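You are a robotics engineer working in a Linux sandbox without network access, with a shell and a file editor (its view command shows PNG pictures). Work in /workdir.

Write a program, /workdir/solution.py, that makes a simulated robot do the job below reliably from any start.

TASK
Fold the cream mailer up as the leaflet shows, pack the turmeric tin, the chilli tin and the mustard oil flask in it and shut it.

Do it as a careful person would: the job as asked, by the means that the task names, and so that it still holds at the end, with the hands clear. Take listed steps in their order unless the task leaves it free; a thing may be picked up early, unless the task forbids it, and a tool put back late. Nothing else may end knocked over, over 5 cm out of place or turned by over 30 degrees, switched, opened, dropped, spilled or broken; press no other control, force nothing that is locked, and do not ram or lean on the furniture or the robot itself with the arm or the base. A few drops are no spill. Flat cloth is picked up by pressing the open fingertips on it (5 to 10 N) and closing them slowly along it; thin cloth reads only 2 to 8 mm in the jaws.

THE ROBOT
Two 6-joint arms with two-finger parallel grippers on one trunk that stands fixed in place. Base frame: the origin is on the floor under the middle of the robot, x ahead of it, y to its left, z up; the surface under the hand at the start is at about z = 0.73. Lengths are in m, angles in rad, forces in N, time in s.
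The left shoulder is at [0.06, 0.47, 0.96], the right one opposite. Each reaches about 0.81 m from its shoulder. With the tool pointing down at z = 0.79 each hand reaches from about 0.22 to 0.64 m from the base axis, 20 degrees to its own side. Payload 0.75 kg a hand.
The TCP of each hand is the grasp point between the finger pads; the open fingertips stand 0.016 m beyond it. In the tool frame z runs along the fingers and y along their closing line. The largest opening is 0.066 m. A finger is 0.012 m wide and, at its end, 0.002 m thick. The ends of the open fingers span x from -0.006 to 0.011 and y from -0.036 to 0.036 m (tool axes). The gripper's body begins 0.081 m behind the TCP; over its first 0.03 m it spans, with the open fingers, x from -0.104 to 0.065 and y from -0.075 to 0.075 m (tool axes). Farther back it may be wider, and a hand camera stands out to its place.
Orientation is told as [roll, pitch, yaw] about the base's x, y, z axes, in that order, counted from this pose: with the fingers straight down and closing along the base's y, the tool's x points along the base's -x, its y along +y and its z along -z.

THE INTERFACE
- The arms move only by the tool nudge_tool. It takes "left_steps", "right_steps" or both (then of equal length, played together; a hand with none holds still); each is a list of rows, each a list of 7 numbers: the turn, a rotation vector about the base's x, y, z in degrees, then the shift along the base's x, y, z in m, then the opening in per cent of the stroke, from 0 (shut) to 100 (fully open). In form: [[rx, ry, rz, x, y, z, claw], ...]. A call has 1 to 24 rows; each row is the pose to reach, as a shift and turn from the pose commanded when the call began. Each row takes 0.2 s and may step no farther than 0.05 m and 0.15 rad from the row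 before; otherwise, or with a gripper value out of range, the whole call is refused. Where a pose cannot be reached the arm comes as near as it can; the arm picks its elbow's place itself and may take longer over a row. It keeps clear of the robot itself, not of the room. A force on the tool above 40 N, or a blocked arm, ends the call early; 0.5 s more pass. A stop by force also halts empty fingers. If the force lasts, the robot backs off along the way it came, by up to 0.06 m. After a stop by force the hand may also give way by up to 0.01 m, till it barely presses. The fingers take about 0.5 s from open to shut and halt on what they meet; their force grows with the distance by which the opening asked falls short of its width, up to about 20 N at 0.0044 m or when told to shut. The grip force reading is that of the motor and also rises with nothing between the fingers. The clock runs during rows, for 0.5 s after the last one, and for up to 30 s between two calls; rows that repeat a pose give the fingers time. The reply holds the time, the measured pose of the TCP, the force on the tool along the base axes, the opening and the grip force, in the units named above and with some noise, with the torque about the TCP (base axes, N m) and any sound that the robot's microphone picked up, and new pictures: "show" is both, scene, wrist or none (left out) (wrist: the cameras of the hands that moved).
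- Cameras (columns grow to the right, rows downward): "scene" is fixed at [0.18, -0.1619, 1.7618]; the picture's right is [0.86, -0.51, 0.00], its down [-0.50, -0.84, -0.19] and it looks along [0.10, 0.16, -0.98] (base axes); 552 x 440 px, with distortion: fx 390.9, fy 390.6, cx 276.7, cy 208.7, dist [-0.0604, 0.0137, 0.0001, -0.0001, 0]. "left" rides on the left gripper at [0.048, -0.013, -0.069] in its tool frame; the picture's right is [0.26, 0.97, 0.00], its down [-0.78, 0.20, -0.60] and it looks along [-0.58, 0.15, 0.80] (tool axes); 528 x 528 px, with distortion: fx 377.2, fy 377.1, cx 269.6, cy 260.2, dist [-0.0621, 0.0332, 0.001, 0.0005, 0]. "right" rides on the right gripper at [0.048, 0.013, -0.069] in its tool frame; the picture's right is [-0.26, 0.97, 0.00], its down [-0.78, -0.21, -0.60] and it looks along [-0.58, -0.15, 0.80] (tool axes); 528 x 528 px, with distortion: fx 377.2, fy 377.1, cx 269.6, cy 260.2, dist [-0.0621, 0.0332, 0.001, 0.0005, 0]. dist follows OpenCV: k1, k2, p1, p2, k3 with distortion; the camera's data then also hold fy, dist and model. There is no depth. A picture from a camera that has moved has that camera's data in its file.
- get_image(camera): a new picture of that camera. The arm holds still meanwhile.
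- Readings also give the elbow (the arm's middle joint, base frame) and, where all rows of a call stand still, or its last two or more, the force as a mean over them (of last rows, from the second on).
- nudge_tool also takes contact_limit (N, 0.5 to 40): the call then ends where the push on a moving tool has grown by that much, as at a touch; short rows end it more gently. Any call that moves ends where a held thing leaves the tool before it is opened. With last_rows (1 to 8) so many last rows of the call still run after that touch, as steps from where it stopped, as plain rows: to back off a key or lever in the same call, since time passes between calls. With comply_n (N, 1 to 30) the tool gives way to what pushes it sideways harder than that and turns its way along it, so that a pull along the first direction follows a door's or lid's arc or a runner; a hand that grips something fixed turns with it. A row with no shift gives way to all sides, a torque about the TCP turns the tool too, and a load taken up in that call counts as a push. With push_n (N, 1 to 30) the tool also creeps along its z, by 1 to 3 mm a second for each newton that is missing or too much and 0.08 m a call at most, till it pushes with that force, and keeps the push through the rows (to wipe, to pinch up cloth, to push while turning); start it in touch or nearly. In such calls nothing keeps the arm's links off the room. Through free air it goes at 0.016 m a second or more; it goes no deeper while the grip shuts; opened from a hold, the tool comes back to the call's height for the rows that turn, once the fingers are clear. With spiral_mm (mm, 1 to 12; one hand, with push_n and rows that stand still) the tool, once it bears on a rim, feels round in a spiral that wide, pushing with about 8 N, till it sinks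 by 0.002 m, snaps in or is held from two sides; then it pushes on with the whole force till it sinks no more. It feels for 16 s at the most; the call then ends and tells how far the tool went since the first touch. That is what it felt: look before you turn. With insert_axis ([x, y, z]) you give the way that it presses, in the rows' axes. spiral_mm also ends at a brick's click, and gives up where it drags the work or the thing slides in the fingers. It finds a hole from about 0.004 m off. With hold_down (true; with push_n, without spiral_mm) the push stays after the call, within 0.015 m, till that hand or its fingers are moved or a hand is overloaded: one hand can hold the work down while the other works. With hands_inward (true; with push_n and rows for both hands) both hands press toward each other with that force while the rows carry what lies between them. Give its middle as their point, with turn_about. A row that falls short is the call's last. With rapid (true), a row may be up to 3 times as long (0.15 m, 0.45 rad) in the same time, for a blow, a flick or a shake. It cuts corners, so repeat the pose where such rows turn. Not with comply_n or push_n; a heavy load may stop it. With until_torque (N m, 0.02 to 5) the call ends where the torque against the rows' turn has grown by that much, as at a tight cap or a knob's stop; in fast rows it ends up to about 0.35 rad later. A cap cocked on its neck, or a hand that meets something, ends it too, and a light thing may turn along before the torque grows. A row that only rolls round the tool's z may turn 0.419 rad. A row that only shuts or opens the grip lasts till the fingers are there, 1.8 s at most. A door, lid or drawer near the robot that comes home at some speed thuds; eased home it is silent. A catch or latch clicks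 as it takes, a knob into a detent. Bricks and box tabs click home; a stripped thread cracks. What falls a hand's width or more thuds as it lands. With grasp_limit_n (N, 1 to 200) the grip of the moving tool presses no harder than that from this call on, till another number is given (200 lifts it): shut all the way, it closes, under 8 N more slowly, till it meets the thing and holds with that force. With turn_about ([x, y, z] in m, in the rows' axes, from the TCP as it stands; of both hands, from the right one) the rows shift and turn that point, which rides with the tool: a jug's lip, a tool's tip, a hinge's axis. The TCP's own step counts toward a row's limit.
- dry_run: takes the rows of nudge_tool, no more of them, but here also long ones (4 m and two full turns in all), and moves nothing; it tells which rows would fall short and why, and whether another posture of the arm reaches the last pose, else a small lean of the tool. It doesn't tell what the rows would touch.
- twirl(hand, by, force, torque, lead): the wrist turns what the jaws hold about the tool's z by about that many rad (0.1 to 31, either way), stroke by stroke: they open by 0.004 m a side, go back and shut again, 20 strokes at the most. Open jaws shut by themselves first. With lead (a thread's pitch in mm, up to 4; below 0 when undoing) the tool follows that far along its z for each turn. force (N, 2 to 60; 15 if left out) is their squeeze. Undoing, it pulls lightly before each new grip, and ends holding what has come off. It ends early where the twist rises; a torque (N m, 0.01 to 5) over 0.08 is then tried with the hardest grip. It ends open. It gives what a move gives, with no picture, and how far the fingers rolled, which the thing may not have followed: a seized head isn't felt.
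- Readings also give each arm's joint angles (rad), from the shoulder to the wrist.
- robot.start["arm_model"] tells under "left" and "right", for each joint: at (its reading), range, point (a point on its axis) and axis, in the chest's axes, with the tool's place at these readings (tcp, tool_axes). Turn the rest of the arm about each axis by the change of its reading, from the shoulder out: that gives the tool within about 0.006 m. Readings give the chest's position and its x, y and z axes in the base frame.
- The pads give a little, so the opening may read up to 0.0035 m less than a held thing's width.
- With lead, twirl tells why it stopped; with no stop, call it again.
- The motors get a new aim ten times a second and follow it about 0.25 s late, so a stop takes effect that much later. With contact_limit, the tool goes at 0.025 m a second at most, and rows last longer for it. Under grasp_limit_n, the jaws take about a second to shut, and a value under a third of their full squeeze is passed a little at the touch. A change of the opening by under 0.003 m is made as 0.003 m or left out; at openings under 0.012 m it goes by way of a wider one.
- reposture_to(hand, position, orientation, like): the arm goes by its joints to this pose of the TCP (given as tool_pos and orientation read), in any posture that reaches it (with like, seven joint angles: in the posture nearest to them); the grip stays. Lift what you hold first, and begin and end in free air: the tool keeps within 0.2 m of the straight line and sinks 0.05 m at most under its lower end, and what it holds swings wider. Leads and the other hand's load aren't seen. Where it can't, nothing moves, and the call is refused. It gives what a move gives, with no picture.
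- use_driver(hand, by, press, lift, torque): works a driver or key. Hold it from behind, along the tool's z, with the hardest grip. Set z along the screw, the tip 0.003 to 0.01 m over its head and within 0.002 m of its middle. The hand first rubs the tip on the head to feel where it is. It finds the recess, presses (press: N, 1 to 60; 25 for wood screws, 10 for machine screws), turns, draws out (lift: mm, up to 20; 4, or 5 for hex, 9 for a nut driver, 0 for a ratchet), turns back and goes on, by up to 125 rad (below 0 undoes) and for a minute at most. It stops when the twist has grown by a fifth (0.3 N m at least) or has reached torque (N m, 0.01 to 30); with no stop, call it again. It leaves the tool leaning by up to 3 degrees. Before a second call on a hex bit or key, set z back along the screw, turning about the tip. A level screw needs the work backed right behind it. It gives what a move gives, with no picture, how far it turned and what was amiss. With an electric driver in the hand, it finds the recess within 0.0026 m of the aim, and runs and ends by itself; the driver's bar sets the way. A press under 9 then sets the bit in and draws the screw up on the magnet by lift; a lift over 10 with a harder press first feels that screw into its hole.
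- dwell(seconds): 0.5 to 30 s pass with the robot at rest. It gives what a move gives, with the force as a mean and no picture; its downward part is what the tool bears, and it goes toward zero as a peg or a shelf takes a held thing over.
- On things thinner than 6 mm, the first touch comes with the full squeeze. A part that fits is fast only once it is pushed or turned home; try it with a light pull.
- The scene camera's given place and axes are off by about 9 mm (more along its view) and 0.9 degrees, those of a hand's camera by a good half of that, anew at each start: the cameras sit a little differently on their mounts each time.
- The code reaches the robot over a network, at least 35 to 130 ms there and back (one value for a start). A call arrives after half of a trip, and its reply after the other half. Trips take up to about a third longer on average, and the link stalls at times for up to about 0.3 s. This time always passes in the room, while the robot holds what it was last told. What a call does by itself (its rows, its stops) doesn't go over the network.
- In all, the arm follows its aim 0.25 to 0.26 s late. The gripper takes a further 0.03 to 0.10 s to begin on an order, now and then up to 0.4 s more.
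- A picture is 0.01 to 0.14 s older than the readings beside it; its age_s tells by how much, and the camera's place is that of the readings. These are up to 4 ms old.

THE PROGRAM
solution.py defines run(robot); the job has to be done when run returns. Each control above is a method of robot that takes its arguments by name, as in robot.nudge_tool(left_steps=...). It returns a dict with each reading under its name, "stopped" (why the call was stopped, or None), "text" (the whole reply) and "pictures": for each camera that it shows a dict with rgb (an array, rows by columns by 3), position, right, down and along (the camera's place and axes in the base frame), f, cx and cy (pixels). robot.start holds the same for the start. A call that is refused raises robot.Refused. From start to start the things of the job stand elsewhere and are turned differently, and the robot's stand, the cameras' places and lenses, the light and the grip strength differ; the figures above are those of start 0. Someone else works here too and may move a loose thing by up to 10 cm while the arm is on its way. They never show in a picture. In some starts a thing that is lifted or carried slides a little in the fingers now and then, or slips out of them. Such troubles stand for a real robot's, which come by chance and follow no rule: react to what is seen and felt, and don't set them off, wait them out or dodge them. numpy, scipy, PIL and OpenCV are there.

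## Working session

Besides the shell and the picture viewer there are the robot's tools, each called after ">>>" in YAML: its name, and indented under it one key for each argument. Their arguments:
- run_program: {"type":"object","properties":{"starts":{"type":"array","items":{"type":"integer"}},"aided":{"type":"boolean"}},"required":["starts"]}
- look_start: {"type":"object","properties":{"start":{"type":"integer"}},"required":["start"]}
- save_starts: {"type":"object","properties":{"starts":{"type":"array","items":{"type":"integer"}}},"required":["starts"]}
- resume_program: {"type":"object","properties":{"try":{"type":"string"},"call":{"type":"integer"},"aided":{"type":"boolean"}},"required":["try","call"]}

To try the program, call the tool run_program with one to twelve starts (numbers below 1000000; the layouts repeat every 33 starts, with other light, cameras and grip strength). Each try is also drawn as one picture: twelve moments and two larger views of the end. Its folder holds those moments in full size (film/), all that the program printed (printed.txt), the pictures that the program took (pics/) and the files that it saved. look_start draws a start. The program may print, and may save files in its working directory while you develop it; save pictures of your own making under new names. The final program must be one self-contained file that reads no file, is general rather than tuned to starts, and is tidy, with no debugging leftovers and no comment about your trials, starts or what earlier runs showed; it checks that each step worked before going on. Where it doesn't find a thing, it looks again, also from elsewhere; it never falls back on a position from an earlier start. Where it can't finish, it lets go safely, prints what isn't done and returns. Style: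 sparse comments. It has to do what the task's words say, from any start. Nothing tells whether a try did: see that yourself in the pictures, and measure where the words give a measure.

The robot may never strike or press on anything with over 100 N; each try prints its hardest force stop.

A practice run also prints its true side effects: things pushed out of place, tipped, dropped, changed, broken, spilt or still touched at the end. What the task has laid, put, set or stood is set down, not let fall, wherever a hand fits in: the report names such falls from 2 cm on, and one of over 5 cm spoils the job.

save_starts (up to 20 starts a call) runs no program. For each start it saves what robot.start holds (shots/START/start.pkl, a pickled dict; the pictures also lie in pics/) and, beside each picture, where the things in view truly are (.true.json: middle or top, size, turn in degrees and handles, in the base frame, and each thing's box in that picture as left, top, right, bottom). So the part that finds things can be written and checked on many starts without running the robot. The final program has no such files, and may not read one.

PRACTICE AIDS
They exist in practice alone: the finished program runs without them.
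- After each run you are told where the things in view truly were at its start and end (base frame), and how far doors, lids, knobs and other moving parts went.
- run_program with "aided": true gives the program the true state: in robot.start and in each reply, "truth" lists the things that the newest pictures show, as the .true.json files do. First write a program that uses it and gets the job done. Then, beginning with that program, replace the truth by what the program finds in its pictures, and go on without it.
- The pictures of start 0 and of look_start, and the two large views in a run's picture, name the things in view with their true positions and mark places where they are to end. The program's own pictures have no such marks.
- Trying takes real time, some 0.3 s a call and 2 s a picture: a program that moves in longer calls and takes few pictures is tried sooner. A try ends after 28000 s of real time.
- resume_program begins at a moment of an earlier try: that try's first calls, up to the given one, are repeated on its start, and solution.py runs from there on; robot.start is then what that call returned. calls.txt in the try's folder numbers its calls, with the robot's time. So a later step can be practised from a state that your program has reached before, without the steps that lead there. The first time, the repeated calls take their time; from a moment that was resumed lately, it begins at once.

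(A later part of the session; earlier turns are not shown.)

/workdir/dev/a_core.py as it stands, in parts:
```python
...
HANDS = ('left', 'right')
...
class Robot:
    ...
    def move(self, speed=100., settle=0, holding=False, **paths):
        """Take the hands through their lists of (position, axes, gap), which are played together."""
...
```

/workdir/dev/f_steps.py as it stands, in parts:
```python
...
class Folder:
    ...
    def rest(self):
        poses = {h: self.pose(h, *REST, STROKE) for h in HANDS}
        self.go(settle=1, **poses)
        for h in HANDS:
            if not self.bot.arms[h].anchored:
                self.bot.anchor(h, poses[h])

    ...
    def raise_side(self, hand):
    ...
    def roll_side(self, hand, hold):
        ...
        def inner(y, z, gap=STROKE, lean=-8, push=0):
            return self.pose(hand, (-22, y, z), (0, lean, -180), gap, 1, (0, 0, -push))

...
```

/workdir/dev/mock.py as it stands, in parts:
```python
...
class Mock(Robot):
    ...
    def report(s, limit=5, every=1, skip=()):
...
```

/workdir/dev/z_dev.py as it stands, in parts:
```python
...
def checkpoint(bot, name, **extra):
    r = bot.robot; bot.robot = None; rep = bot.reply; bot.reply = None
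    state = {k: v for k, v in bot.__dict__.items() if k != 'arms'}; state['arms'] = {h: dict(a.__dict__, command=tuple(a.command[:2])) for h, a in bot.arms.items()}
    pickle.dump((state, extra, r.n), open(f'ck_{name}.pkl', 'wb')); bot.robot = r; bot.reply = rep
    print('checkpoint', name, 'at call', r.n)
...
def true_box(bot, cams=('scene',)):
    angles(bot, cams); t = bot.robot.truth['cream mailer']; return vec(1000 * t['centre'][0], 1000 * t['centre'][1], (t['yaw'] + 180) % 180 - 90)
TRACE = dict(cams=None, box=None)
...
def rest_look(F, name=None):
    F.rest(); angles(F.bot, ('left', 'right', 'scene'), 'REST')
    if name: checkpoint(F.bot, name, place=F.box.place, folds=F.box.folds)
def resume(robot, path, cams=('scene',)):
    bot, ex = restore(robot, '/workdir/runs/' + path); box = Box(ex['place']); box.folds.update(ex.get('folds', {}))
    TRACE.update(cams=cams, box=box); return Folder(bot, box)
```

```bash
cd /workdir && cat dev/c_box.py dev/f_steps.py dev/z_dev.py dev/e9.py dev/mk.sh dev/tr.sh
```

```text
# ---------------------------------------------------------------- the mailer

Panel = namedtuple('Panel', 'parent pivot axis outline')


def panels():
    """The blank's panels as they lie flat, with x toward the lid."""
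    def both(half):
        return half + [(x, -y) for x, y in half[::-1]]

    found = {
        'base': Panel(None, None, None, both([(-51, 91), (51, 91)])),
        'front': Panel('base', (-51, 0), (0, 1, 0), both([(-103.1, 88), (-51, 88)])),
        'back': Panel('base', (51, 0), (0, -1, 0), both([(51, 88), (103, 88)])),
        'lid': Panel('back', (103, 0), (0, -1, 0), both([(103, 82.5), (203, 82.5)])),
        'tuck': Panel('lid', (203, 0), (0, -1, 0),
                      both([(203, 78.7), (231.9, 78.8), (239.5, 75.6), (246.5, 69.8), (249.4, 60.3)]))}
    ear = [(53.1, 88), (53.6, 132), (57.1, 135.5), (85.7, 135.5), (100.2, 110.4), (101.6, 88)]
    wing = [(105.2, 82.5), (107.6, 93.9), (116.3, 105.2), (129, 115.9), (147.4, 126.8), (183.3, 126.8), (198.9, 82.5)]
    for hand, s in SIDE.items():
        for name, parent, pivot, outline in (
                ('front ear', 'front', 88, [(-x, y) for x, y in ear]),
                ('back ear', 'back', 88, ear),
                ('wing', 'lid', 82.5, wing),
                ('outer', 'base', 91, [(-52, 91), (-52, 143), (52, 143), (52, 91)]),
                ('top', f'{hand} outer', 143, [(-50, 143), (-50, 148), (50, 148), (50, 143)]),
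                ('inner', f'{hand} top', 148, [(-49, 148), (-46, 198.4), (46, 198.4), (49, 148)])):
            found[f'{hand} {name}'] = Panel(parent, (0, pivot * s), (s, 0, 0), [(x, y * s) for x, y in outline])
    return found


PANELS = panels()


class Box:
    """Where the mailer lies (x, y, yaw) and how far each of its creases is folded."""

    def __init__(self, place):
        self.place = vec(*place)
        self.folds = dict.fromkeys(list(PANELS)[1:], 0.)

    def frames(self):
        found = {'base': (vec(*self.place[:2], BOARD_Z), rz(self.place[2]))}
        for name, fold in self.folds.items():
            parent, pivot, axis, _ = PANELS[name]
            (p, R), o, T = found[parent], vec(*pivot, 1), rx(fold * axis[0]) if axis[0] else ry(fold * axis[1])
            found[name] = p + R @ (o - T @ o), R @ T
        return found

    def point(self, x, y, z):
        return rz(self.place[2]) @ vec(x, y, z) + [*self.place[:2], BOARD_Z]

    def local(self, hand, p):
        return (p - self.point(0, 0, 0)) @ rz(self.place[2]) * [1, SIDE[hand], 1]

    def pose(self, hand, tip, slant, gap=0., finger=0, push=(0, 0, 0)):
        """A hand's pose in the mailer's frame, told as for the left hand; the right hand's is its mirror image.

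        slant is how far the fingers point off the vertical toward x and toward y, and their spin.
        """
        s, R = SIDE[hand], rz(self.place[2])
        mirror = vec(1, s, 1)
        axes = lean(np.arctan2(slant[1] * s, slant[0]) / D, np.hypot(slant[0], slant[1]), slant[2] * s)
        return at(self.point(*(mirror * tip)), R @ axes, gap, finger * s, R @ (mirror * push))


# ---------------------------------------------------------------- folding

UP = vec(0, 0, 1)
WORK_X = 335.
REST = (-20, 135, 170), (0, -40, 90)
Rim = namedtuple('Rim', 'hinge way radius normal slant finger lift down')


class Folder:
    def __init__(self, bot, box):
        self.bot, self.box, self.pose = bot, box, box.pose

    def go(self, speed=150, settle=0, **paths):
        """Swing each hand to the first pose of its path, and go on straight through the others."""
        paths = {h: p if isinstance(p, list) else [p] for h, p in paths.items()}
        self.bot.move(speed, settle, **{h: self.bot.swing(h, p[0]) + p[1:] for h, p in paths.items()})

    def rest(self):
        poses = {h: self.pose(h, *REST, STROKE) for h in HANDS}
        self.go(settle=1, **poses)
        for h in HANDS:
            if not self.bot.arms[h].anchored:
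                self.bot.anchor(h, poses[h])

    def holder(self, hand, x, y, slant, press):
        """Poses of the shut fingertips over, and on, the place where they hold the blank down."""
        def held(above=0, brace=(0, 0, 0)):
            return self.pose(hand, (x, y, 2 + above), slant, push=(0, 0, 0) if above else vec(*brace) - press * UP)
        return held

    def on_rim(self, hand, rim, fold, lip=0, out=0, push=0, down=0):
        """An open finger's inner face against a flap's free edge, its tip lip below that edge."""
        along, across = rim.way * cos(fold) + UP * sin(fold), UP * cos(fold) - rim.way * sin(fold)
        inward = rim.way * (rim.normal @ rim.way) - rim.normal - along * (rim.normal @ rim.way)
        return self.pose(hand, rim.hinge + along * rim.radius + rim.normal * out - UP * lip, rim.slant, STROKE, rim.finger,
                         push * inward - down * UP + (rim.lift * across if fold else 0))

    def bite(self, hand, rim, held, push, lip, top):
        """Raise a flap that lies flat, or nearly, by friction on its edge."""
        bot, other = self.bot, OTHER[hand]

        def edge(*args, **more):
            return self.on_rim(hand, rim, *args, **more)

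        def braced(force):
            return held(0, .7 * force * rim.normal * [1, -1, 1])

        bot.move(80, **{hand: [edge(0, -6, 7), edge(0, 0, 6, down=rim.down)], other: held()})
        ramp = np.linspace(0, push, 2 + int(push / 3))
        bot.move(30, 1, **{hand: [edge(0, push=f, down=rim.down) for f in ramp], other: [braced(f) for f in ramp]})
        folds = np.linspace(60 * lip / rim.radius, top, 2 + int(top / 14))
        easing = push * np.clip((62 - folds) / 25, 0, 1)
        bot.move(60 + rim.radius / 2, **{hand: [edge(a, lip - 1, push=f) for a, f in zip(folds, easing)],
                                         other: [braced(f) for f in easing]})

    def let_go(self, hand, rim, held, fold):
        """Draw the finger off the raised edge, and round it down to the board."""
        path = [self.on_rim(hand, rim, a, 0, 13) for a in np.linspace(fold - 3, 8, 3)]
        self.bot.move(130, **{hand: path, OTHER[hand]: held()})

    def fold_front(self, hand):
        bot, other = self.bot, OTHER[hand]
        rim = Rim(vec(-51, 20, 0), vec(-1, 0, 0), 52.1, vec(-1, 0, 0), (2, 0, 90), 1, 3, 3)
        held = self.holder(other, 25, 30, (0, -36, 90), 20)

        def face(fold, gap, push=0):
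            across = vec(sin(fold), 0, cos(fold))
            return self.pose(hand, vec(-51 - 42 * cos(fold), 42, 1 + 42 * sin(fold)) - across, rim.slant, gap, 1, push * across)

        self.go(**{hand: self.on_rim(hand, rim, 0, -45, 7), other: [held(60), held(12)]})
        self.bite(hand, rim, held, 9, 0, 33)
        self.let_go(hand, rim, held, 33)
        self.bite(hand, rim, held, 6.5, 8, 75)
        arc = (92, 50), (110, 40), (125, 30), (138, 30), (148, 30)
        bot.move(70, **{hand: [face(a, gap, 4) for a, gap in arc], other: [held(0, (-3.5 * sin(a), 0, -3)) for a, _ in arc]})
        bot.wait(10)
        bot.move(100, **{hand: [face(a, 30) for a in (125, 100, 75)] + [self.pose(hand, (-66, 42, 85), rim.slant, 30, 1)],
                         other: [held()] * 3 + [held(40)]})
        self.box.folds['front'] = 87

    def about(self, pose, hinge, axis, angle):
        o, R = self.box.point(*hinge), turn(rz(self.box.place[2]) @ axis * angle)
        return pose._replace(p=o + R @ (pose.p - o), R=R @ pose.R)

    def fold_back(self, hand):
        """Crease the back wall by tilting the base up by the front wall, then take the raised lid by its wing and fold it on."""
        bot, other, front = self.bot, OTHER[hand], self.box.folds['front']
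        on_wall = self.holder(other, 86, 78, (-11, -30, 55), 12)
        on_flap = self.holder(other, -12, 154, (0, -31, 90), 18)

        def grip(gap, back=0):
            tip = vec(-51 - 30 * cos(front), 48 + back, 31 + back)
            return self.about(self.pose(hand, tip, (0, -36, 90), gap), (tip[0], 0, 31), vec(0, 1, 0), front - 90)

        def tilted(angle):
            return self.about(grip(0), (51, 0, 1), vec(0, 1, 0), angle)

        def behind(fold, r, y, back, push=0):
            across = vec(-sin(fold), 0, cos(fold))
            return self.pose(hand, vec(51 + r * cos(fold), y, 1 + r * sin(fold)) - 2 * across, (-back, -22, 90), push=push * across)

        self.go(**{hand: [grip(30, 60), grip(30, 25), grip(30)]})
        bot.move(40, 1, **{hand: grip(0)})
        if self.box.place[0] > WORK_X:
            self.box.place[0] = WORK_X
            bot.move(60, 1, **{hand: grip(0)})
        self.go(**{other: [on_wall(70), on_wall(10), on_wall()]})
        bot.move(130, **{hand: [tilted(a) for a in np.linspace(0, 60, 5)[1:]]})
        bot.wait(3)
        bot.move(150, **{hand: [tilted(a) for a in (45, 30, 15, 0, 0, 0)],
                         other: [on_wall(), on_wall(20), on_wall(60), on_flap(65), on_flap(8), on_flap()]})
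        self.box.folds['back'] = 25
        side = (-19, -34, 105)
        bot.move(150, **{hand: [grip(30), grip(30), grip(30, 60), self.pose(hand, (60, 165, 95), (-10, -30, 100), 0),
                                self.pose(hand, (186, 150, 70), side), self.pose(hand, (185, 91, 20), side)]})
        bot.move(100, **{hand: [self.pose(hand, tip, (-20, lean, spin)) for *tip, lean, spin in (
            (178, 97, 35, -32, 105), (160, 100, 68, -28, 105), (134, 100, 93, -26, 105), (103, 98, 110, -24, 100),
            (67, 95, 119, -22, 95))]})
        arc = [(94, 128, 90, 20), (101, 128, 50, 20), (108, 122, 0, 18), (118, 100, -35, 18), (128, 62, -45, 18), (136, 45, -45, 14)]
        bot.move(130, **{hand: [behind(*a) for a in arc]})
        bot.move(50, **{hand: behind(147, 42, -45, 10, 4)})
        bot.wait(10)
        bot.move(150, **{hand: [behind(*a) for a in arc[:2:-1]] + [behind(85, 130, 20, 22), behind(83, 215, 40, 15)]})
        self.box.folds['back'] = 87
        bot.move(150, **{hand: self.pose(hand, (30, 140, 225), (0, -25, 90)), other: on_flap(60)})

    def on_base(self, hand):
        return self.holder(hand, -30, 41, (0, -14, 90), 11)

    def hold_base(self, hand):
        held = self.on_base(hand)
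        return [held(110), held(50), held(10), held()]

    def fold_ear(self, hand, wall):
        """Push an ear round its crease and squeeze it against its wall, from where it springs back to square."""
        if wall == 'back':
            way, slant, z, clear, wall_x = 1, (0, -59, -90), 32, vec(0, 55, 45), 54
            arc = (61, 121, 64), (32, 114, 64), (21, 91, 64), (26, 74, 64), (32, 66, 58), (46, 66, 9)
        else:
            way, slant, z, clear, wall_x = -1, (3, -12, 90), 27, vec(0, 10, 50), 52.5
            arc = (61, 120, 30), (38, 118, 40), (21, 97, 52), (21, 76, 52), (26, 62, 46), (38.5, 58, 14)

        def behind(x, y, gap, away=0):
            return self.pose(hand, vec(way * x, y, z) + away * clear, slant, gap, -1)

        start = (arc[0][0] + 17, *arc[0][1:])
        return ([behind(*start, 1), behind(*start)], [behind(*a) for a in arc],
                [behind(x, y, wall_x - x) for x, y, _ in arc[:1:-1]] + [behind(22, 108, 40), behind(22, 108, 40, 1)])

    def fold_ears(self, hand):
        bot, other = self.bot, OTHER[hand]
        for wall in ('front', 'back'):
            to, on, off = self.fold_ear(hand, wall)
            if wall == 'front':
                self.go(**{hand: to, other: self.hold_base(other)})
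            else:
                self.go(200, **{hand: [self.pose(hand, (10, 170, 130), (0, -25, -90), 64)] + to})
            bot.move(90, **{hand: on})
            bot.wait(2)
            bot.move(120, **{hand: off})
            self.box.folds[f'{hand} {wall} ear'] = 90
        self.go(200, **{hand: self.pose(hand, (0, 170, 140), (0, -25, -90), STROKE), other: self.on_base(other)(110)})

    def raise_side(self, hand):
        bot, other = self.bot, OTHER[hand]
        rim = Rim(vec(-24, 91, 0), vec(0, 1, 0), 107.4, vec(0, 1, 0), (0, -2, -180), -1, 1, 3)
        held = self.on_base(other)
        self.go(200, **{hand: [self.on_rim(hand, rim, 0, -110, 7), self.on_rim(hand, rim, 0, -40, 7)], other: self.hold_base(other)})
        self.bite(hand, rim, held, 5, 6, 28)
        self.let_go(hand, rim, held, 28)
        self.bite(hand, rim, held, 2, 10, 74)

        def outer(y, z, gap):
            return self.pose(hand, (-24, y, z), rim.slant, gap, -1)

        def on_crease(fold):
            return outer(92.5 + 52 * cos(fold), 52 * sin(fold) - 1, 4)

        bot.move(90, **{hand: [outer(121, 72, 22), outer(119, 47, 17)]})
        bot.move(40, 1, **{hand: on_crease(65)})
        bot.move(70, **{hand: [on_crease(a) for a in (45, 25, 8)]})
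        bot.move(110, **{hand: [on_crease(25), on_crease(42), outer(152, 60, 30), outer(160, 110, 40)]})

    def roll_side(self, hand, hold):
        bot, other = self.bot, OTHER[hand]

        def inner(y, z, gap=STROKE, lean=-8, push=0):
            return self.pose(hand, (-22, y, z), (0, lean, -180), gap, 1, (0, 0, -push))

        self.go(200, **{hand: [inner(186, 115), inner(184, 55)]}, **({other: self.hold_base(other)} if hold else {}))
        bot.move(110, **{hand: [inner(145, 60), inner(110, 72), inner(90, 78)]})
        bot.move(80, **{hand: [inner(72, 76), inner(58, 66)]})
        bot.move(80, **{hand: [inner(51, 54, 56)]})
        bot.move(60, **{hand: [inner(52, 40, 43)]})
        bot.move(60, **{hand: [inner(59, 28, 34, -4)]})
        bot.move(40, **{hand: [inner(70, 20, 23, 0)]})
        bot.move(40, 1, **{hand: [inner(80, 16, 12.5, 0)]})
        print(bot.heard)
        bot.move(30, 3, **{hand: [inner(88.5, 14, 0, 0)]})
        print(bot.heard)
        bot.move(60, 2, **{hand: [inner(76, 18, 25, 0)]})
        bot.move(60, 2, **{hand: [inner(66, 18, 50, 0)]})
        bot.move(150, **{hand: [inner(66, 110, 50, 0)], other: self.on_base(other)(110)})


# ================================================================ development only
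import pickle, os, sys, time, traceback
np.set_printoptions(precision=2, suppress=True, linewidth=170)
class Proxy:
    def __init__(s, robot): s._r = robot; s.start = robot.start; s.Refused = robot.Refused; s.n = 0; s.truth = {}; s.log = []
    def __getattr__(s, name):
        f = getattr(s._r, name)
        def call(**kw):
            r = f(**kw); s.n += 1
            for t in r.get('truth') or []: s.truth[t['name'].replace('cream mailer ', '')] = dict(t, n=s.n)
            odd = [l for l in r['text'].split('\n') if not re.match(r'(left_|right_|chest|t:|left joints|right joints|taken)', l)]
            if odd: print('  NOTE', s.n, name, odd)
            return r
        return call
def angles(bot, cams=('scene',), tag=''):
    p = bot.robot; n0 = p.n
    for c in cams: snap(bot, c)
    T = {k: v for k, v in p.truth.items() if v['n'] > n0}
    short = lambda k: ''.join(w[0] for w in k.split()).upper()
    print(tag, f'[{p.n}]', 'box', *([T['cream mailer'][k] for k in ('centre', 'yaw', 'tilt')] if 'cream mailer' in T else []), {short(k): v['now'] for k, v in sorted(T.items()) if 'now' in v and abs(v['now']) > .5})
def snap(bot, cam):
    return bot.look(cam)
_look = Robot.look
def _logged_look(self, camera):
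    v = _look(self, camera)
    if isinstance(self.robot, Proxy):
        os.makedirs('views', exist_ok=True)
        pickle.dump(dict(cam=camera, rgb=v.rgb, K=v.K, dist=v.dist, pose=v.pose, hands={h: (*a.pose(), a.gap) for h, a in self.arms.items()}, q={h: a.q for h, a in self.arms.items()},
                         truth={k: t for k, t in self.robot.truth.items() if t['n'] == self.robot.n}), open(f'views/{self.robot.n:03d}_{camera}.pkl', 'wb'))
    return v
Robot.look = _logged_look
def checkpoint(bot, name, **extra):
    r = bot.robot; bot.robot = None; rep = bot.reply; bot.reply = None
    state = {k: v for k, v in bot.__dict__.items() if k != 'arms'}; state['arms'] = {h: dict(a.__dict__, command=tuple(a.command[:2])) for h, a in bot.arms.items()}
    pickle.dump((state, extra, r.n), open(f'ck_{name}.pkl', 'wb')); bot.robot = r; bot.reply = rep
    print('checkpoint', name, 'at call', r.n)
def restore(robot, path):
    state, extra, n = pickle.load(open(path, 'rb'))
    bot = Robot.__new__(Robot); bot.__dict__.update(state); bot.robot = Proxy(robot); bot.robot.n = n; bot.reply = robot.start
    for h, d in list(bot.arms.items()):
        a = Arm.__new__(Arm); a.__dict__.update(dict(goal=d.get('aim'), push=np.zeros(3), finger=0, load=np.zeros(6), anchored=True)); a.__dict__.update(d); bot.arms[h] = a; a.command = Pose(*a.command[:2], a.claw)
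    return bot, extra
def tip(bot, h, f=0):
    a = bot.arms[h]; p, R = a.pose(); return p + R @ tip_point(a.gap, f)
_take = Robot.take
def _logged_take(self, reply):
    _take(self, reply)
    with open('joints.pkl', 'ab') as f:
        pickle.dump({h: (a.q, None if a.command is None else inverse(h, *a.command[:2]), a.goal, a.force, reply[h + '_ft_torque'], a.gap, reply[h + '_grip_force']) for h, a in self.arms.items()}, f)
Robot.take = _logged_take
def where(bot, box, h, f=0): return box.local(h, tip(bot, h, f * SIDE[h])).round(1)
def true_box(bot, cams=('scene',)):
    angles(bot, cams); t = bot.robot.truth['cream mailer']; return vec(1000 * t['centre'][0], 1000 * t['centre'][1], (t['yaw'] + 180) % 180 - 90)
TRACE = dict(cams=None, box=None)
def _trace(bot, what):
    if TRACE['cams'] is None: return
    box = TRACE['box']; fr = sys._getframe(2)
    if fr.f_code.co_name == 'go': fr = fr.f_back
    print(f"{fr.f_code.co_name[:10]} t{bot.reply['t']:.0f}", *[f"{h[0].upper()} {box.local(h, tip(bot, h, round(a.finger))).round(0).astype(int).tolist()} g{a.gap:.0f} F{a.force.round(0).astype(int).tolist()}".replace(', ', ',') for h, a in bot.arms.items()], end=' ')
    angles(bot, TRACE['cams']) if TRACE['cams'] and fr.f_code.co_name != 'rest' else print(f'[{bot.robot.n}]')
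_move, _wait = Robot.move, Robot.wait
def _m(self, *a, **k):
    try: _move(self, *a, **k)
    finally: _trace(self, 'move')
def _w(self, *a, **k): _wait(self, *a, **k); _trace(self, 'wait')
Robot.move, Robot.wait = _m, _w
def rest_look(F, name=None):
    F.rest(); angles(F.bot, ('left', 'right', 'scene'), 'REST')
    if name: checkpoint(F.bot, name, place=F.box.place, folds=F.box.folds)
def resume(robot, path, cams=('scene',)):
    bot, ex = restore(robot, '/workdir/runs/' + path); box = Box(ex['place']); box.folds.update(ex.get('folds', {}))
    TRACE.update(cams=cams, box=box); return Folder(bot, box)
def run(robot):
    F = resume(robot, '043_start0/ck_d.pkl', ['scene'])
    F.box.place = true_box(F.bot)
    F.raise_side('right'); F.roll_side('right', False); rest_look(F, 'e')
cd /workdir; cat dev/[a-h]_*.py dev/z_dev.py dev/$1.py > solution.py; python3 -m py_compile solution.py
sed "s/'//g; s/, 0.743//; s/: /:/g; s/, /,/g" /workdir/runs/$1_*/printed.txt | sed -E 's/,?[LR]LW:[01]\.[0-9]//g; s/,L:[01]\.[0-9]//' | cut -c1-260
```

```bash
cd /workdir && sh dev/tr.sh 045 | tail -30; ls runs/045_start0/ runs/045_start0/pics runs/045_start0/film; cat dev/mont.py
```

```text
 [111] box [0.334,-0.019] -91.0 0 {LBE:95.0,LFE:91.4,RBE:93.7,RFE:89.7}
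raise_side t198 L [-32,43,4] g0 F[-3,5,23] R [-23,204,41] g66 F[2,0,1]  [114] box [0.335,-0.019] -91.0 0 {BW:83.8,FW:84.6,LBE:95.0,LFE:91.3,RBE:93.7,RFE:89.7}
bite t200 L [-32,42,4] g0 F[-1,4,22] R [-23,204,0] g66 F[2,-1,9]  [116] box [0.335,-0.019] -91.0 0 {BW:83.8,FW:84.6,LBE:95.0,LFE:91.3,RBE:93.7,RFE:89.7}
bite t201 L [-32,43,4] g0 F[-4,9,18] R [-23,197,0] g66 F[-4,-11,10]  [118] box [0.335,-0.019] -91.0 0 {BW:83.8,FW:84.6,LBE:94.9,LFE:91.3,RBE:93.7,RFE:89.7}
bite t202 L [-32,42,4] g0 F[-3,9,19] R [-23,183,45] g66 F[-1,-2,-2]  [120] box [0.335,-0.019] -91.0 0 {BW:83.8,FW:84.5,LBE:94.9,LFE:91.3,RBE:93.7,RFE:89.7,RIW:16.3,ROW:7.1,RWT:21.7}
let_go t204 L [-32,42,4] g0 F[-1,2,19] R [-23,210,16] g66 F[0,1,3]  [122] box [0.335,-0.019] -91.0 0 {BW:83.7,FW:84.5,LBE:94.9,LFE:91.3,RBE:93.7,RFE:89.7,RIW:1.2,RWT:4.5}
bite t205 L [-32,42,4] g0 F[1,-1,18] R [-24,206,0] g66 F[-2,-3,7]  [124] box [0.335,-0.019] -91.0 0 {BW:83.7,FW:84.5,LBE:94.9,LFE:91.3,RBE:93.7,RFE:89.7,RIW:1.2,RWT:4.5}
bite t206 L [-32,42,4] g0 F[0,3,16] R [-23,197,0] g66 F[-2,-5,7]  [126] box [0.335,-0.019] -91.0 0 {BW:83.7,FW:84.5,LBE:94.9,LFE:91.3,RBE:93.7,RFE:89.6,RIW:1.2,RWT:4.5}
bite t208 L [-32,42,4] g0 F[0,0,18] R [-23,122,96] g66 F[-3,-4,1]  [128] box [0.335,-0.019] -91.0 0 {BW:83.7,FW:84.5,LBE:94.9,LFE:91.3,RFE:89.6,RIW:11.2,ROW:59.5,RWT:16.7}
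raise_side t210 L [-32,42,4] g0 F[-1,2,18] R [-22,119,48] g16 F[0,0,2]  [130] box [0.335,-0.019] -91.0 0 {BW:83.7,FW:84.5,LBE:94.9,LFE:91.3,RBE:93.7,RFE:89.6,RIW:6.5,ROW:61.9,RWT:11.1}
raise_side t211 L [-32,42,4] g0 F[0,1,19] R [-23,115,46] g4 F[1,1,1]  [132] box [0.335,-0.019] -91.0 0 {BW:83.7,FW:84.5,LBE:94.9,LFE:91.3,RBE:93.7,RFE:89.6,RIW:5.1,ROW:64.2,RWT:11.7}
raise_side t214 L [-32,42,4] g0 F[-1,1,17] R [-22,144,8] g5 F[0,0,3]  [134] box [0.335,-0.019] -91.0 0 {BW:83.7,FW:84.5,LBE:94.9,LFE:91.3,RBE:93.7,RFE:89.6,RIW:6.8,ROW:7.2,RWT:68.1}
raise_side t216 L [-32,42,4] g0 F[-2,2,18] R [-24,161,109] g40 F[-1,-1,-2]  [136] box [0.335,-0.019] -91.0 0 {BW:83.7,FW:84.5,LBE:94.9,LFE:91.3,RFE:89.6,RIW:3.4,ROW:28.8,RWT:34.1}
roll_side t217 L [-32,42,4] g0 F[-1,1,18] R [-22,183,57] g66 F[0,0,2]  [138] box [0.335,-0.02] -91.0 0 {BW:83.7,FW:84.5,LBE:94.9,LFE:91.3,RIW:3.4,ROW:28.8,RWT:34.1}
roll_side t219 L [-32,42,4] g0 F[-1,1,18] R [-21,90,78] g66 F[-2,-3,1]  [140] box [0.335,-0.02] -91.0 0 {BW:83.7,FW:84.5,LBE:94.9,LFE:91.3,RBE:93.7,RFE:89.6,RIW:8.1,ROW:67.0,RWT:56.3}
roll_side t220 L [-32,42,4] g0 F[0,0,18] R [-21,57,68] g66 F[-2,-2,1]  [142] box [0.335,-0.02] -91.0 0 {BW:83.7,FW:84.5,LBE:94.9,LFE:91.3,RBE:93.7,RFE:89.6,RIW:8.8,ROW:89.9,RWT:61.7}
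roll_side t221 L [-32,42,4] g0 F[-1,1,18] R [-21,52,56] g55 F[-2,-4,2]  [144] box [0.335,-0.02] -91.0 0 {BW:83.7,FW:84.5,LBE:94.9,LFE:91.3,RBE:93.7,RFE:93.9,RIW:11.6,ROW:90.8,RWT:75.8}
roll_side t222 L [-32,42,4] g0 F[0,1,18] R [-21,52,43] g43 F[-1,-4,3]  [146] box [0.335,-0.02] -91.0 0 {BW:84.3,FW:84.4,LBE:94.9,LFE:91.3,RBE:99.3,RFE:92.5,RIW:22.1,ROW:90.7,RWT:85.3}
roll_side t223 L [-32,42,3] g0 F[0,1,18] R [-21,58,31] g34 F[-3,-4,3]  [148] box [0.335,-0.02] -91.0 0 {BW:84.6,FW:84.4,LBE:94.9,LFE:91.3,RBE:95.1,RFE:94.7,RIW:37.7,ROW:90.8,RWT:92.6}
roll_side t224 L [-32,42,3] g0 F[0,0,19] R [-20,69,23] g22 F[-2,-5,3]  [150] box [0.335,-0.02] -91.0 0 {BW:84.8,FW:84.8,LBE:94.9,LFE:91.3,RBE:94.0,RFE:94.0,RIW:58.8,ROW:90.7,RWT:94.1}
roll_side t225 L [-32,42,3] g0 F[1,1,18] R [-20,76,23] g15 F[-1,-1,13]  [152] box [0.335,-0.019] -91.0 0 {BW:84.6,FW:84.8,LBE:94.9,LFE:91.3,RBE:93.2,RFE:92.4,RIW:70.8,ROW:90.6,RWT:92.7}

roll_side t227 L [-32,42,3] g0 F[0,0,18] R [-20,77,22] g13 F[-2,0,15]  [154] box [0.335,-0.019] -91.0 0 {BW:84.4,FW:84.8,LBE:94.9,LFE:91.3,RBE:92.5,RFE:89.8,RIW:77.1,ROW:90.3,RWT:88.6}

roll_side t228 L [-32,42,3] g0 F[-2,2,19] R [-21,74,22] g26 F[0,2,-3]  [156] box [0.335,-0.019] -91.0 0 {BW:84.4,FW:84.8,LBE:94.9,LFE:91.3,RBE:89.3,RFE:89.3,RIW:73.3,ROW:88.8,RWT:87.9}
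roll_side t229 L [-32,42,3] g0 F[0,1,18] R [-20,65,21] g50 F[2,5,-2]  [158] box [0.335,-0.019] -91.0 0 {BW:84.4,FW:84.8,LBE:94.9,LFE:91.3,RBE:89.2,RFE:89.2,RIW:65.7,ROW:88.2,RWT:83.3}
roll_side t231 L [-30,40,112] g0 F[-1,0,-3] R [-20,67,109] g50 F[0,0,-2]  [160] box [0.333,-0.026] -90.0 0 {FW:84.7,LFE:89.5,RBE:88.0,RFE:88.8,RIW:39.3,ROW:50.7,RWT:51.0}
rest t240 L [-20,138,169] g66 F[3,-2,-1] R [-19,135,168] g65 F[3,3,-2] [162]
REST [165] box [0.333,-0.026] -90.0 0 {LBE:94.8,LFE:89.5,RBE:88.0,RFE:88.8,RIW:39.3,ROW:50.7,RWT:51.0}
checkpoint e at call 165
runs/045_start0/:
calls.txt
ck_e.pkl
film
film.png
joints.pkl
pics
printed.txt
solution.py
views

runs/045_start0/film:
00_189s.png
01_198s.png
02_201s.png
03_205s.png
04_208s.png
05_214s.png
06_217s.png
07_221s.png
08_223s.png
09_227s.png
10_229s.png
11_240s.png

runs/045_start0/pics:
140_scene.json
140_scene.png
141_scene.json
141_scene.png
144_scene.json
144_scene.png
146_scene.json
146_scene.png
148_scene.json
148_scene.png
150_scene.json
150_scene.png
152_scene.json
152_scene.png
154_scene.json
154_scene.png
156_scene.json
156_scene.png
158_scene.json
158_scene.png
160_scene.json
160_scene.png
162_scene.json
162_scene.png
164_scene.json
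164_scene.png
166_scene.json
166_scene.png
168_scene.json
168_scene.png
170_scene.json
170_scene.png
172_scene.json
172_scene.png
174_scene.json
174_scene.png
176_scene.json
176_scene.png
178_scene.json
178_scene.png
180_scene.json
180_scene.png
182_scene.json
182_scene.png
184_scene.json
184_scene.png
186_scene.json
186_scene.png
188_scene.json
188_scene.png
190_scene.json
190_scene.png
193_left.json
193_left.png
194_right.json
194_right.png
195_scene.json
195_scene.png
import sys, numpy as np
from PIL import Image, ImageDraw
# usage: mont.py cols scale files...   (suffix :r rotates 180)
cols=int(sys.argv[1]); sc=float(sys.argv[2]); ims=[]
for f in sys.argv[3:]:
    rot=f.endswith(':r'); f=f[:-2] if rot else f
    im=Image.open(f).convert('RGB')
    if rot: im=im.rotate(180)
    im=im.resize((int(im.width*sc),int(im.height*sc)),Image.LANCZOS)
    ImageDraw.Draw(im).text((3,3),f.split('/')[-1],fill=(255,255,0)); ims.append(im)
w=max(i.width for i in ims); h=max(i.height for i in ims)
M=Image.new('RGB',(w*cols,h*((len(ims)+cols-1)//cols)))
for k,im in enumerate(ims): M.paste(im,(k%cols*w,k//cols*h))
M.save('/tmp/a.png')
```

View /workdir/start0/pics/000_scene.png

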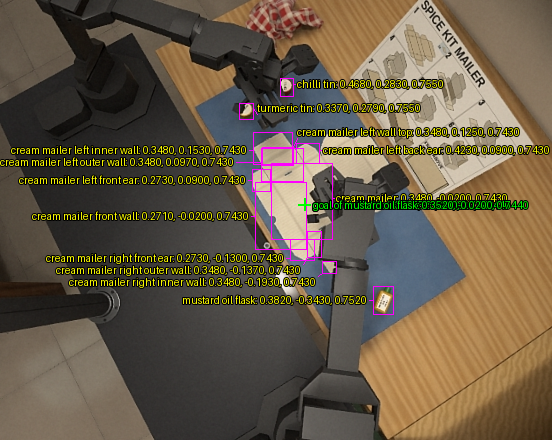

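```bash
cd /workdir && cat dev/mock.py; cat dev/geo.py; cat dev/lib.py; cat /tmp/p8.py
```

```text
# offline dry run (exec after lib.py and geo.py)
START = pickle.load(open('/workdir/shots/0/start.pkl', 'rb'))
class Mock(Robot):
    def __init__(s, box, start=None):
        class R: start = START
        Robot.__init__(s, R); s.box = box; s.log = []; s.t = 0; s.n = 0; s.items = []
        for h in HANDS:
            p = start[h] if start else parked(h); a = s.arms[h]; a.goal = a.q = a.solve(*p[:2]); a.claw = p.gap; a.command = p; a.anchored = True
            a.order = s.spy(a)
    def spy(s, a):
        def order(q, row):
            if np.abs(q - a.goal).max() > .3: print('  JUMP', s.n, a.hand, (q - a.goal).round(2))
            out = Arm.order(a, q, row); a.q = q; a.gap = row.gap; s.pending.setdefault(a.hand, []).append(row); return out
        return order
    def move(s, *a, **k):
        s.pending = {}; s.n += 1; fr = sys._getframe(1); fr = fr.f_back if fr.f_code.co_name == 'go' else fr
        Robot.move(s, *a, **k)
        for i in range(len(next(iter(s.pending.values())))):
            s.log.append((s.n, {h: s.pending[h][i] if h in s.pending else s.aimed(h) for h in HANDS}, s.box.place.copy(), dict(s.box.folds), fr.f_code.co_name))
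    def play(s, orders, holding):
        orders = s.short_steps(orders)
        for h in orders[0]: s.arms[h].command = orders[-1][h]
        s.t += .65 + .2 * len(orders)
    def wait(s, t): s.t += t + .1
    def report(s, limit=5, every=1, skip=()):
        for n, grp in itertools.groupby(s.log, lambda e: e[0]):
            grp = list(grp); worst = {}; q5 = 9; q6 = 0
            for k, (_, poses, place, folds, tag) in enumerate(grp):
                if k % every and k != len(grp) - 1: continue
                b = Box(place); b.folds = folds; BP = box_pieces(b) + s.items; flat = {k for k, f in b.frames().items() if f[1][2, 2] > .999}
                HP = {h: named(h, hand_pieces(h, p)) for h, p in poses.items()}; out = clear(HP['left'], HP['right'], limit + 8)
                for h in HP:
                    out += clear(HP[h], BP + [PLATE], limit) + [x for x in [(p.V[:, 2].min() - BOARD_Z, p.name, 'board') for p in HP[h][2:]] if x[0] < limit]
                    q = inverse(h, *poses[h][:2]); q5 = min(q5, q[4]); q6 = max(q6, abs(q[5]))
                for d, a, c in out:
                    if a[2:3] == 'f' and (c in flat or c in skip): continue
                    if d < worst.get((a, c), (99,))[0]: worst[a, c] = d, k
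            txt = '; '.join(f'{d:.0f} {a}/{c}@{k}' for (a, c), (d, k) in sorted(worst.items(), key=lambda e: e[1]))
            if txt or q5 < .3 or q6 > 2.9: print(n, tag, f'({len(grp)}) q5 {q5:.2f} q6 {q6:.2f}', txt)
        print('time', round(s.t, 1), 'calls', s.n); s.log = []
    def picture(s, entry, **kw):
        _, poses, place, folds, _ = entry; b = Box(place); b.folds = folds
        return draw(box_pieces(b) + s.items + sum((hand_pieces(h, p) for h, p in poses.items()), []), b.point(0, 0, 60), **kw)
_reach = Arm.reach
def _loud(a, pose):
    if a.solve(*pose[:2]) is None: print('  LEANED', a.hand, (pose.p + pose.R @ tip_point(0, 0)).round(0), inverse(a.hand, *pose[:2]))
    return _reach(a, pose)
Arm.reach = _loud
# offline clearance model (exec after lib.py)
from scipy.spatial import ConvexHull
import itertools
def boxpts(x, y, z): return np.array(list(itertools.product(x, y, z)), float)
def cyl(r, z0, z1, c=(0, 0)): return np.array([(c[0] + r * cos(a), c[1] + r * sin(a), z) for a in range(0, 360, 45) for z in (z0, z1)])
class Piece:
    def __init__(s, name, V, step=4.):
        s.name = name; h = ConvexHull(V); s.V = V[h.vertices]; s.eq = np.unique(h.equations.round(4), axis=0); s.tri = V[h.simplices]
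        P = []
        for t in s.tri:
            for a, b in ((0, 1), (1, 2), (2, 0)):
                n = max(2, int(np.linalg.norm(t[a] - t[b]) / step)); P.append(np.linspace(t[a], t[b], n))
        s.P = np.unique(np.concatenate(P).round(2), axis=0)
    def at(s, p, R):
        o = Piece.__new__(Piece); o.name = s.name; o.V = s.V @ R.T + p; o.P = s.P @ R.T + p; o.tri = s.tri @ R.T + p
        n = s.eq[:, :3] @ R.T; o.eq = np.c_[n, s.eq[:, 3] - n @ p]; o.c = o.V.mean(0); o.r = np.linalg.norm(o.V - o.c, axis=1).max(); return o
def finger_pts(f):
    return np.r_[boxpts((-1.5, 8.5), (0, 1.8), (15.5,)), boxpts((-24, 30), (2, 23), (-42,)), boxpts((-20, 20), (4, 24), (-68,))] * [1, f, 1]
FING = {f: Piece('f%+d' % f, finger_pts(f), 2.5) for f in (1, -1)}
RAIL = Piece('rail', np.r_[boxpts((-20, 20), (-72, 72), (-68,)), boxpts((-30, 30), (-72, 72), (-97,))])
CAM = {h: Piece('cam', boxpts((20, 66), (-SIDE[h] * 13 - 12, -SIDE[h] * 13 + 12), (-90, -66))) for h in HANDS}
D405 = Piece('d405', np.r_[boxpts((-110,), (-22, 22), (-115,)), boxpts((-102,), (-22, 22), (-92,)), boxpts((-70,), (-22, 22), (-137,)), boxpts((-30,), (-18, 18), (-130, -110))])
WR = Piece('wrist', cyl(38, -225, -95))
FORE_P = Piece('fore', cyl(30, 0, 300), 10)
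def hand_pieces(h, pose, fore=True):
    p, R, gap = pose[:3]
    out = [FING[f].at(p + R[:, 1] * f * gap / 2, R) for f in (1, -1)] + [x.at(p, R) for x in (RAIL, CAM[h], D405, WR)]
    q = inverse(h, p, R)
    if fore and q is not None:
        Bm = rz(-SIDE[h] * q[0] / D) @ ry((q[1] + q[2]) / D); out.append(FORE_P.at(p - R[:, 2] * WRIST - Bm[:, 2] * 300, Bm))
    return out
def pdist(a, b):
    d = np.linalg.norm(a.c - b.c) - a.r - b.r
    if d > 40: return d
    return min((a.P @ b.eq[:, :3].T + b.eq[:, 3]).max(1).min(), (b.P @ a.eq[:, :3].T + a.eq[:, 3]).max(1).min())
def clear(A, B, limit=None):
    r = sorted((round(float(pdist(a, b)), 1), a.name, b.name) for a in A for b in B)
    return r[0] if limit is None else [x for x in r if x[0] < limit]
PARTS = PANELS
PANEL_P = {k: Piece(k, np.array([(x, y, z) for x, y in v.outline for z in (.25, 1.75)]), 3) for k, v in PANELS.items()}
SHORT = {'FW': 'front', 'BW': 'back', 'L': 'lid', 'TF': 'tuck'}
for _h in HANDS:
    for _a, _b in dict(FE='front ear', BE='back ear', OW='outer', WT='top', IW='inner', LW='wing').items(): SHORT[_h[0].upper() + _a] = _h + ' ' + _b
def mk(place, **ang):
    b = Box(place)
    for k, v in ang.items(): b.folds[SHORT[k]] = v
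    return b
def box_pieces(box): return [PANEL_P[k].at(*f) for k, f in box.frames().items()]
BOARD = Piece('board', boxpts((0, 900), (-600, 600), (700, BOARD_Z)), 300).at(np.zeros(3), np.eye(3))
PLATE = Piece('plate', boxpts((-100, 180), (-560, 560), (810, 830)), 8).at(np.zeros(3), np.eye(3))
def draw(pieces, centre, az=-150, el=30, size=420, scale=1.1):
    Rv = (rz(az) @ ry(-el)); fwd = -Rv[:, 0]; right = Rv[:, 1]; up = Rv[:, 2]
    zb = np.full((size, size), 1e9); im = np.full((size, size, 3), 235, np.uint8)
    for pc in pieces:
        col = vec(235, 215, 160) if pc.name in PARTS else vec(110, 110, 130) if pc.name != 'item' else vec(220, 80, 60)
        for t in pc.tri:
            X = t - centre; uv = np.c_[size / 2 + X @ right * scale, size / 2 - X @ up * scale]; d = X @ fwd
            n = unit(np.cross(t[1] - t[0], t[2] - t[0])); A = np.c_[uv, np.ones(3)]
            if abs(np.linalg.det(A)) < 1e-3: continue
            m = np.zeros((size, size), np.uint8); cv2.fillConvexPoly(m, np.round(uv * 16).astype(np.int32), 1, shift=4)
            i, j = np.nonzero(m); k = np.linalg.solve(A, d); z = np.clip(k[0] * j + k[1] * i + k[2], d.min(), d.max()); ok = z < zb[i, j]
            zb[i[ok], j[ok]] = z[ok]; im[i[ok], j[ok]] = col * (.45 + .55 * abs(n @ unit(vec(.3, .5, .8))))
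    return im
def show(ims, cols=3):
    while len(ims) % cols: ims.append(np.zeros_like(ims[0]))
    cv2.imwrite('/tmp/a.png', np.vstack([np.hstack(ims[i:i + cols]) for i in range(0, len(ims), cols)])[..., ::-1])
def reach(h, pose):
    q = inverse(h, *pose[:2]); return q is not None and bool((q > Q_LOW + .03).all() and (q < Q_HIGH - .03).all() and q[2] > .36)

def named(h, ps):
    for p in ps: p.name = h[0].upper() + ':' + p.name
    return ps
def check(box, limit=6, tag='', **hands):
    HP = {h: named(h, hand_pieces(h, p)) for h, p in hands.items()}; BP = box_pieces(box); out = []
    for h in HP:
        out += clear(HP[h], BP + [PLATE], limit)
        z = [(round(p.V[:, 2].min() - BOARD_Z, 1), p.name, 'board') for p in HP[h][2:]]; out += [x for x in z if x[0] < limit]
        if not reach(h, hands[h]): out.append((-99, h, 'UNREACH'))
    if len(HP) == 2: out += clear(HP['left'], HP['right'], limit + 10)
    qs = ' '.join(h[0].upper() + str(inverse(h, *p[:2])[2:].round(1)) if inverse(h, *p[:2]) is not None else '-' for h, p in hands.items())
    flat = {k for k, f in box.frames().items() if f[1][2, 2] > .999}
    out = [o for o in out if not (o[1][2:3] == 'f' and o[2] in flat)]
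    print(tag, qs, '; '.join(f'{d:.0f} {a}/{b}' for d, a, b in sorted(out)))
    return sum(HP.values(), []) + BP
def touch(box, part, make, lo=-5, hi=40, hand='right'):
    """smallest offset at which the fingers of make(offset) are clear of the part"""
    B = [PANEL_P[k].at(*box.frames()[k]) for k in ([part] if isinstance(part, str) else part)]
    for _ in range(10):
        m = (lo + hi) / 2
        if clear(hand_pieces(hand, make(m), False)[:2], B)[0] > 0: hi = m
        else: lo = m
    return hi
import sys, glob, pickle
src = ''.join(open(f).read() for f in sorted(glob.glob('/workdir/dev/[a-h]_*.py')))
exec(src)
np.set_printoptions(precision=2, suppress=True, linewidth=170)
def load_view(f):
    d = pickle.load(open(f, 'rb'))
    v = View(dict(rgb=d['rgb'], f=d['K'][0, 0], fy=d['K'][1, 1], cx=d['K'][0, 2], cy=d['K'][1, 2], dist=d['dist']), d['pose'])
    v.d = d
    return v
for f in ('lib','geo','mock'): exec(open(f'/workdir/dev/{f}.py').read())
for y in (-20,-120):
    box=mk((335,y,0),FW=80,BW=80,LFE=90,RFE=90,LBE=90,RBE=90); F=Folder(Mock(box),box); F.rest(); F.bot.log=[]
    F.raise_side('left'); F.go(200, left=F.pose('left', (-22, 190, 130), (0, -8, -180), 66), right=F.on_base('right')(110))
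    F.raise_side('right'); F.roll_side('right', False); F.rest(); F.roll_side('left', True); F.rest()
    F.bot.report(3, 2, skip=[h+' '+k for h in HANDS for k in ('outer','top','inner')])
```

```bash
cd /workdir && python3 - <<'E'
s=open('dev/f_steps.py').read()
a=s.index("        bot.move(80, **{hand: [inner(72, 76), inner(58, 66)]})"); b=s.index("        bot.move(60, 2, **{hand: [inner(66, 18, 50, 0)]})")
s=s[:a]+'''        bot.move(80, **{hand: [inner(72, 76), inner(56, 66)]})
        bot.move(80, **{hand: [inner(47, 54, 60), inner(46, 40, 49, -7, 2)]})
        bot.move(60, **{hand: [inner(52, 25, 41, -4, 3)]})
        bot.move(50, **{hand: [inner(61, 12, 32, -2, 3)]})
        bot.move(40, 1, **{hand: [inner(68, 5, 25, 0, 2)]})
        bot.move(40, 1, **{hand: [inner(78, 5, 14.5, 0)]})
        print(bot.heard)
        bot.move(30, 3, **{hand: [inner(88.5, 5, 0, 0)]})
        print(bot.heard)
        bot.move(60, 2, **{hand: [inner(76, 8, 25, 0)]})
'''+s[b:]
open('dev/f_steps.py','w').write(s)
E
cat > /tmp/p9.py <<'E'
for f in ('lib','geo','mock'): exec(open(f'/workdir/dev/{f}.py').read())
for y in (-20,-120):
    box=mk((335,y,0),FW=84,BW=84,LFE=90,RFE=90,LBE=90,RBE=90); F=Folder(Mock(box),box); F.rest(); F.bot.log=[]
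    F.roll_side('right', True); F.rest(); F.roll_side('left', True); F.rest()
    F.bot.report(5, 2, skip=[h+' '+k for h in HANDS for k in ('outer','top','inner')])
E
python3 /tmp/p9.py
```

```text
2 roll_side (29) q5 0.61 q6 2.61 2 L:f+1/front@14
3 roll_side (5) q5 0.63 q6 2.55 2 L:f+1/front@0
4 roll_side (4) q5 0.65 q6 2.43 2 L:f+1/front@0
5 roll_side (2) q5 0.65 q6 2.43 2 L:f+1/front@0
6 roll_side (2) q5 0.65 q6 2.43 2 L:f+1/front@0; 4 R:f+1/right front ear@1; 8 L:cam/R:rail@1
7 roll_side (2) q5 0.65 q6 2.43 2 L:f+1/front@0; 4 R:f+1/right front ear@1; 8 L:cam/R:rail@0
8 roll_side (1) q5 0.65 q6 2.43 2 L:f+1/front@0; 4 R:f+1/right front ear@0; 7 L:cam/R:rail@0
9 roll_side (1) q5 0.65 q6 2.43 2 L:f+1/front@0; 4 R:f+1/right front ear@0; 11 L:cam/R:rail@0
10 roll_side (2) q5 0.65 q6 2.43 -1 R:f-1/right front ear@1; -0 R:f+1/right front ear@1; 2 L:f+1/front@0; 13 L:cam/R:rail@0
11 roll_side (1) q5 0.65 q6 2.43 2 L:f+1/front@0
12 roll_side (1) q5 0.65 q6 2.43 2 L:f+1/front@0
15 roll_side (29) q5 0.57 q6 2.50 2 R:f-1/front@14
16 roll_side (5) q5 0.57 q6 2.45 2 R:f-1/front@0
17 roll_side (4) q5 0.57 q6 2.33 2 R:f-1/front@0
18 roll_side (2) q5 0.57 q6 2.33 2 R:f-1/front@0
19 roll_side (2) q5 0.57 q6 2.33 2 R:f-1/front@0; 4 L:f-1/left front ear@1; 8 L:rail/R:cam@1
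20 roll_side (2) q5 0.57 q6 2.33 2 R:f-1/front@0; 4 L:f-1/left front ear@1; 8 L:rail/R:cam@0
21 roll_side (1) q5 0.57 q6 2.33 2 R:f-1/front@0; 4 L:f-1/left front ear@0; 7 L:rail/R:cam@0
22 roll_side (1) q5 0.57 q6 2.33 2 R:f-1/front@0; 4 L:f-1/left front ear@0; 11 L:rail/R:cam@0
23 roll_side (2) q5 0.57 q6 2.33 -1 L:f+1/left front ear@1; -0 L:f-1/left front ear@1; 2 R:f-1/front@0; 13 L:rail/R:cam@0
24 roll_side (1) q5 0.57 q6 2.33 2 R:f-1/front@0
25 roll_side (1) q5 0.57 q6 2.33 2 R:f-1/front@0
time 73.1 calls 27




2 roll_side (29) q5 0.58 q6 2.95 2 L:f+1/front@14
3 roll_side (5) q5 0.59 q6 2.87 2 L:f+1/front@0
4 roll_side (4) q5 0.67 q6 2.61 2 L:f+1/front@0
5 roll_side (2) q5 0.63 q6 2.61 2 L:f+1/front@0
6 roll_side (2) q5 0.63 q6 2.61 2 L:f+1/front@0; 4 R:f+1/right front ear@1; 8 L:cam/R:rail@1
7 roll_side (2) q5 0.63 q6 2.61 2 L:f+1/front@0; 4 R:f+1/right front ear@1; 8 L:cam/R:rail@0
8 roll_side (1) q5 0.64 q6 2.61 2 L:f+1/front@0; 4 R:f+1/right front ear@0; 7 L:cam/R:rail@0
9 roll_side (1) q5 0.64 q6 2.61 2 L:f+1/front@0; 4 R:f+1/right front ear@0; 11 L:cam/R:rail@0
10 roll_side (2) q5 0.63 q6 2.61 -1 R:f-1/right front ear@1; -0 R:f+1/right front ear@1; 2 L:f+1/front@0; 13 L:cam/R:rail@0
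11 roll_side (1) q5 0.64 q6 2.61 2 L:f+1/front@0
12 roll_side (1) q5 0.67 q6 2.61 2 L:f+1/front@0
15 roll_side (29) q5 0.44 q6 2.28 2 R:f-1/front@14
16 roll_side (5) q5 0.44 q6 2.24 2 R:f-1/front@0
17 roll_side (4) q5 0.44 q6 2.12 2 R:f-1/front@0
18 roll_side (2) q5 0.44 q6 2.08 2 R:f-1/front@0
19 roll_side (2) q5 0.44 q6 2.05 2 R:f-1/front@0; 4 L:f-1/left front ear@1; 8 L:rail/R:cam@1
20 roll_side (2) q5 0.44 q6 2.04 2 R:f-1/front@0; 4 L:f-1/left front ear@1; 8 L:rail/R:cam@0
21 roll_side (1) q5 0.44 q6 2.03 2 R:f-1/front@0; 4 L:f-1/left front ear@0; 7 L:rail/R:cam@0
22 roll_side (1) q5 0.44 q6 2.03 2 R:f-1/front@0; 4 L:f-1/left front ear@0; 11 L:rail/R:cam@0
23 roll_side (2) q5 0.44 q6 2.03 -1 L:f+1/left front ear@1; -0 L:f-1/left front ear@1; 2 R:f-1/front@0; 13 L:rail/R:cam@0
24 roll_side (1) q5 0.44 q6 2.03 2 R:f-1/front@0
25 roll_side (1) q5 0.44 q6 2.03 2 R:f-1/front@0
time 74.1 calls 27
```

```bash
cd /workdir && cat > dev/e9.py <<'E'
def run(robot):
    F = resume(robot, '043_start0/ck_d.pkl', [])
    F.box.place = true_box(F.bot)
    F.raise_side('right'); checkpoint(F.bot, 'r', place=F.box.place, folds=F.box.folds)
    TRACE['cams'] = ['scene', 'right']
    F.roll_side('right', False); rest_look(F, 'e')
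E
sh dev/mk.sh e9
```

```text
(no output)
```

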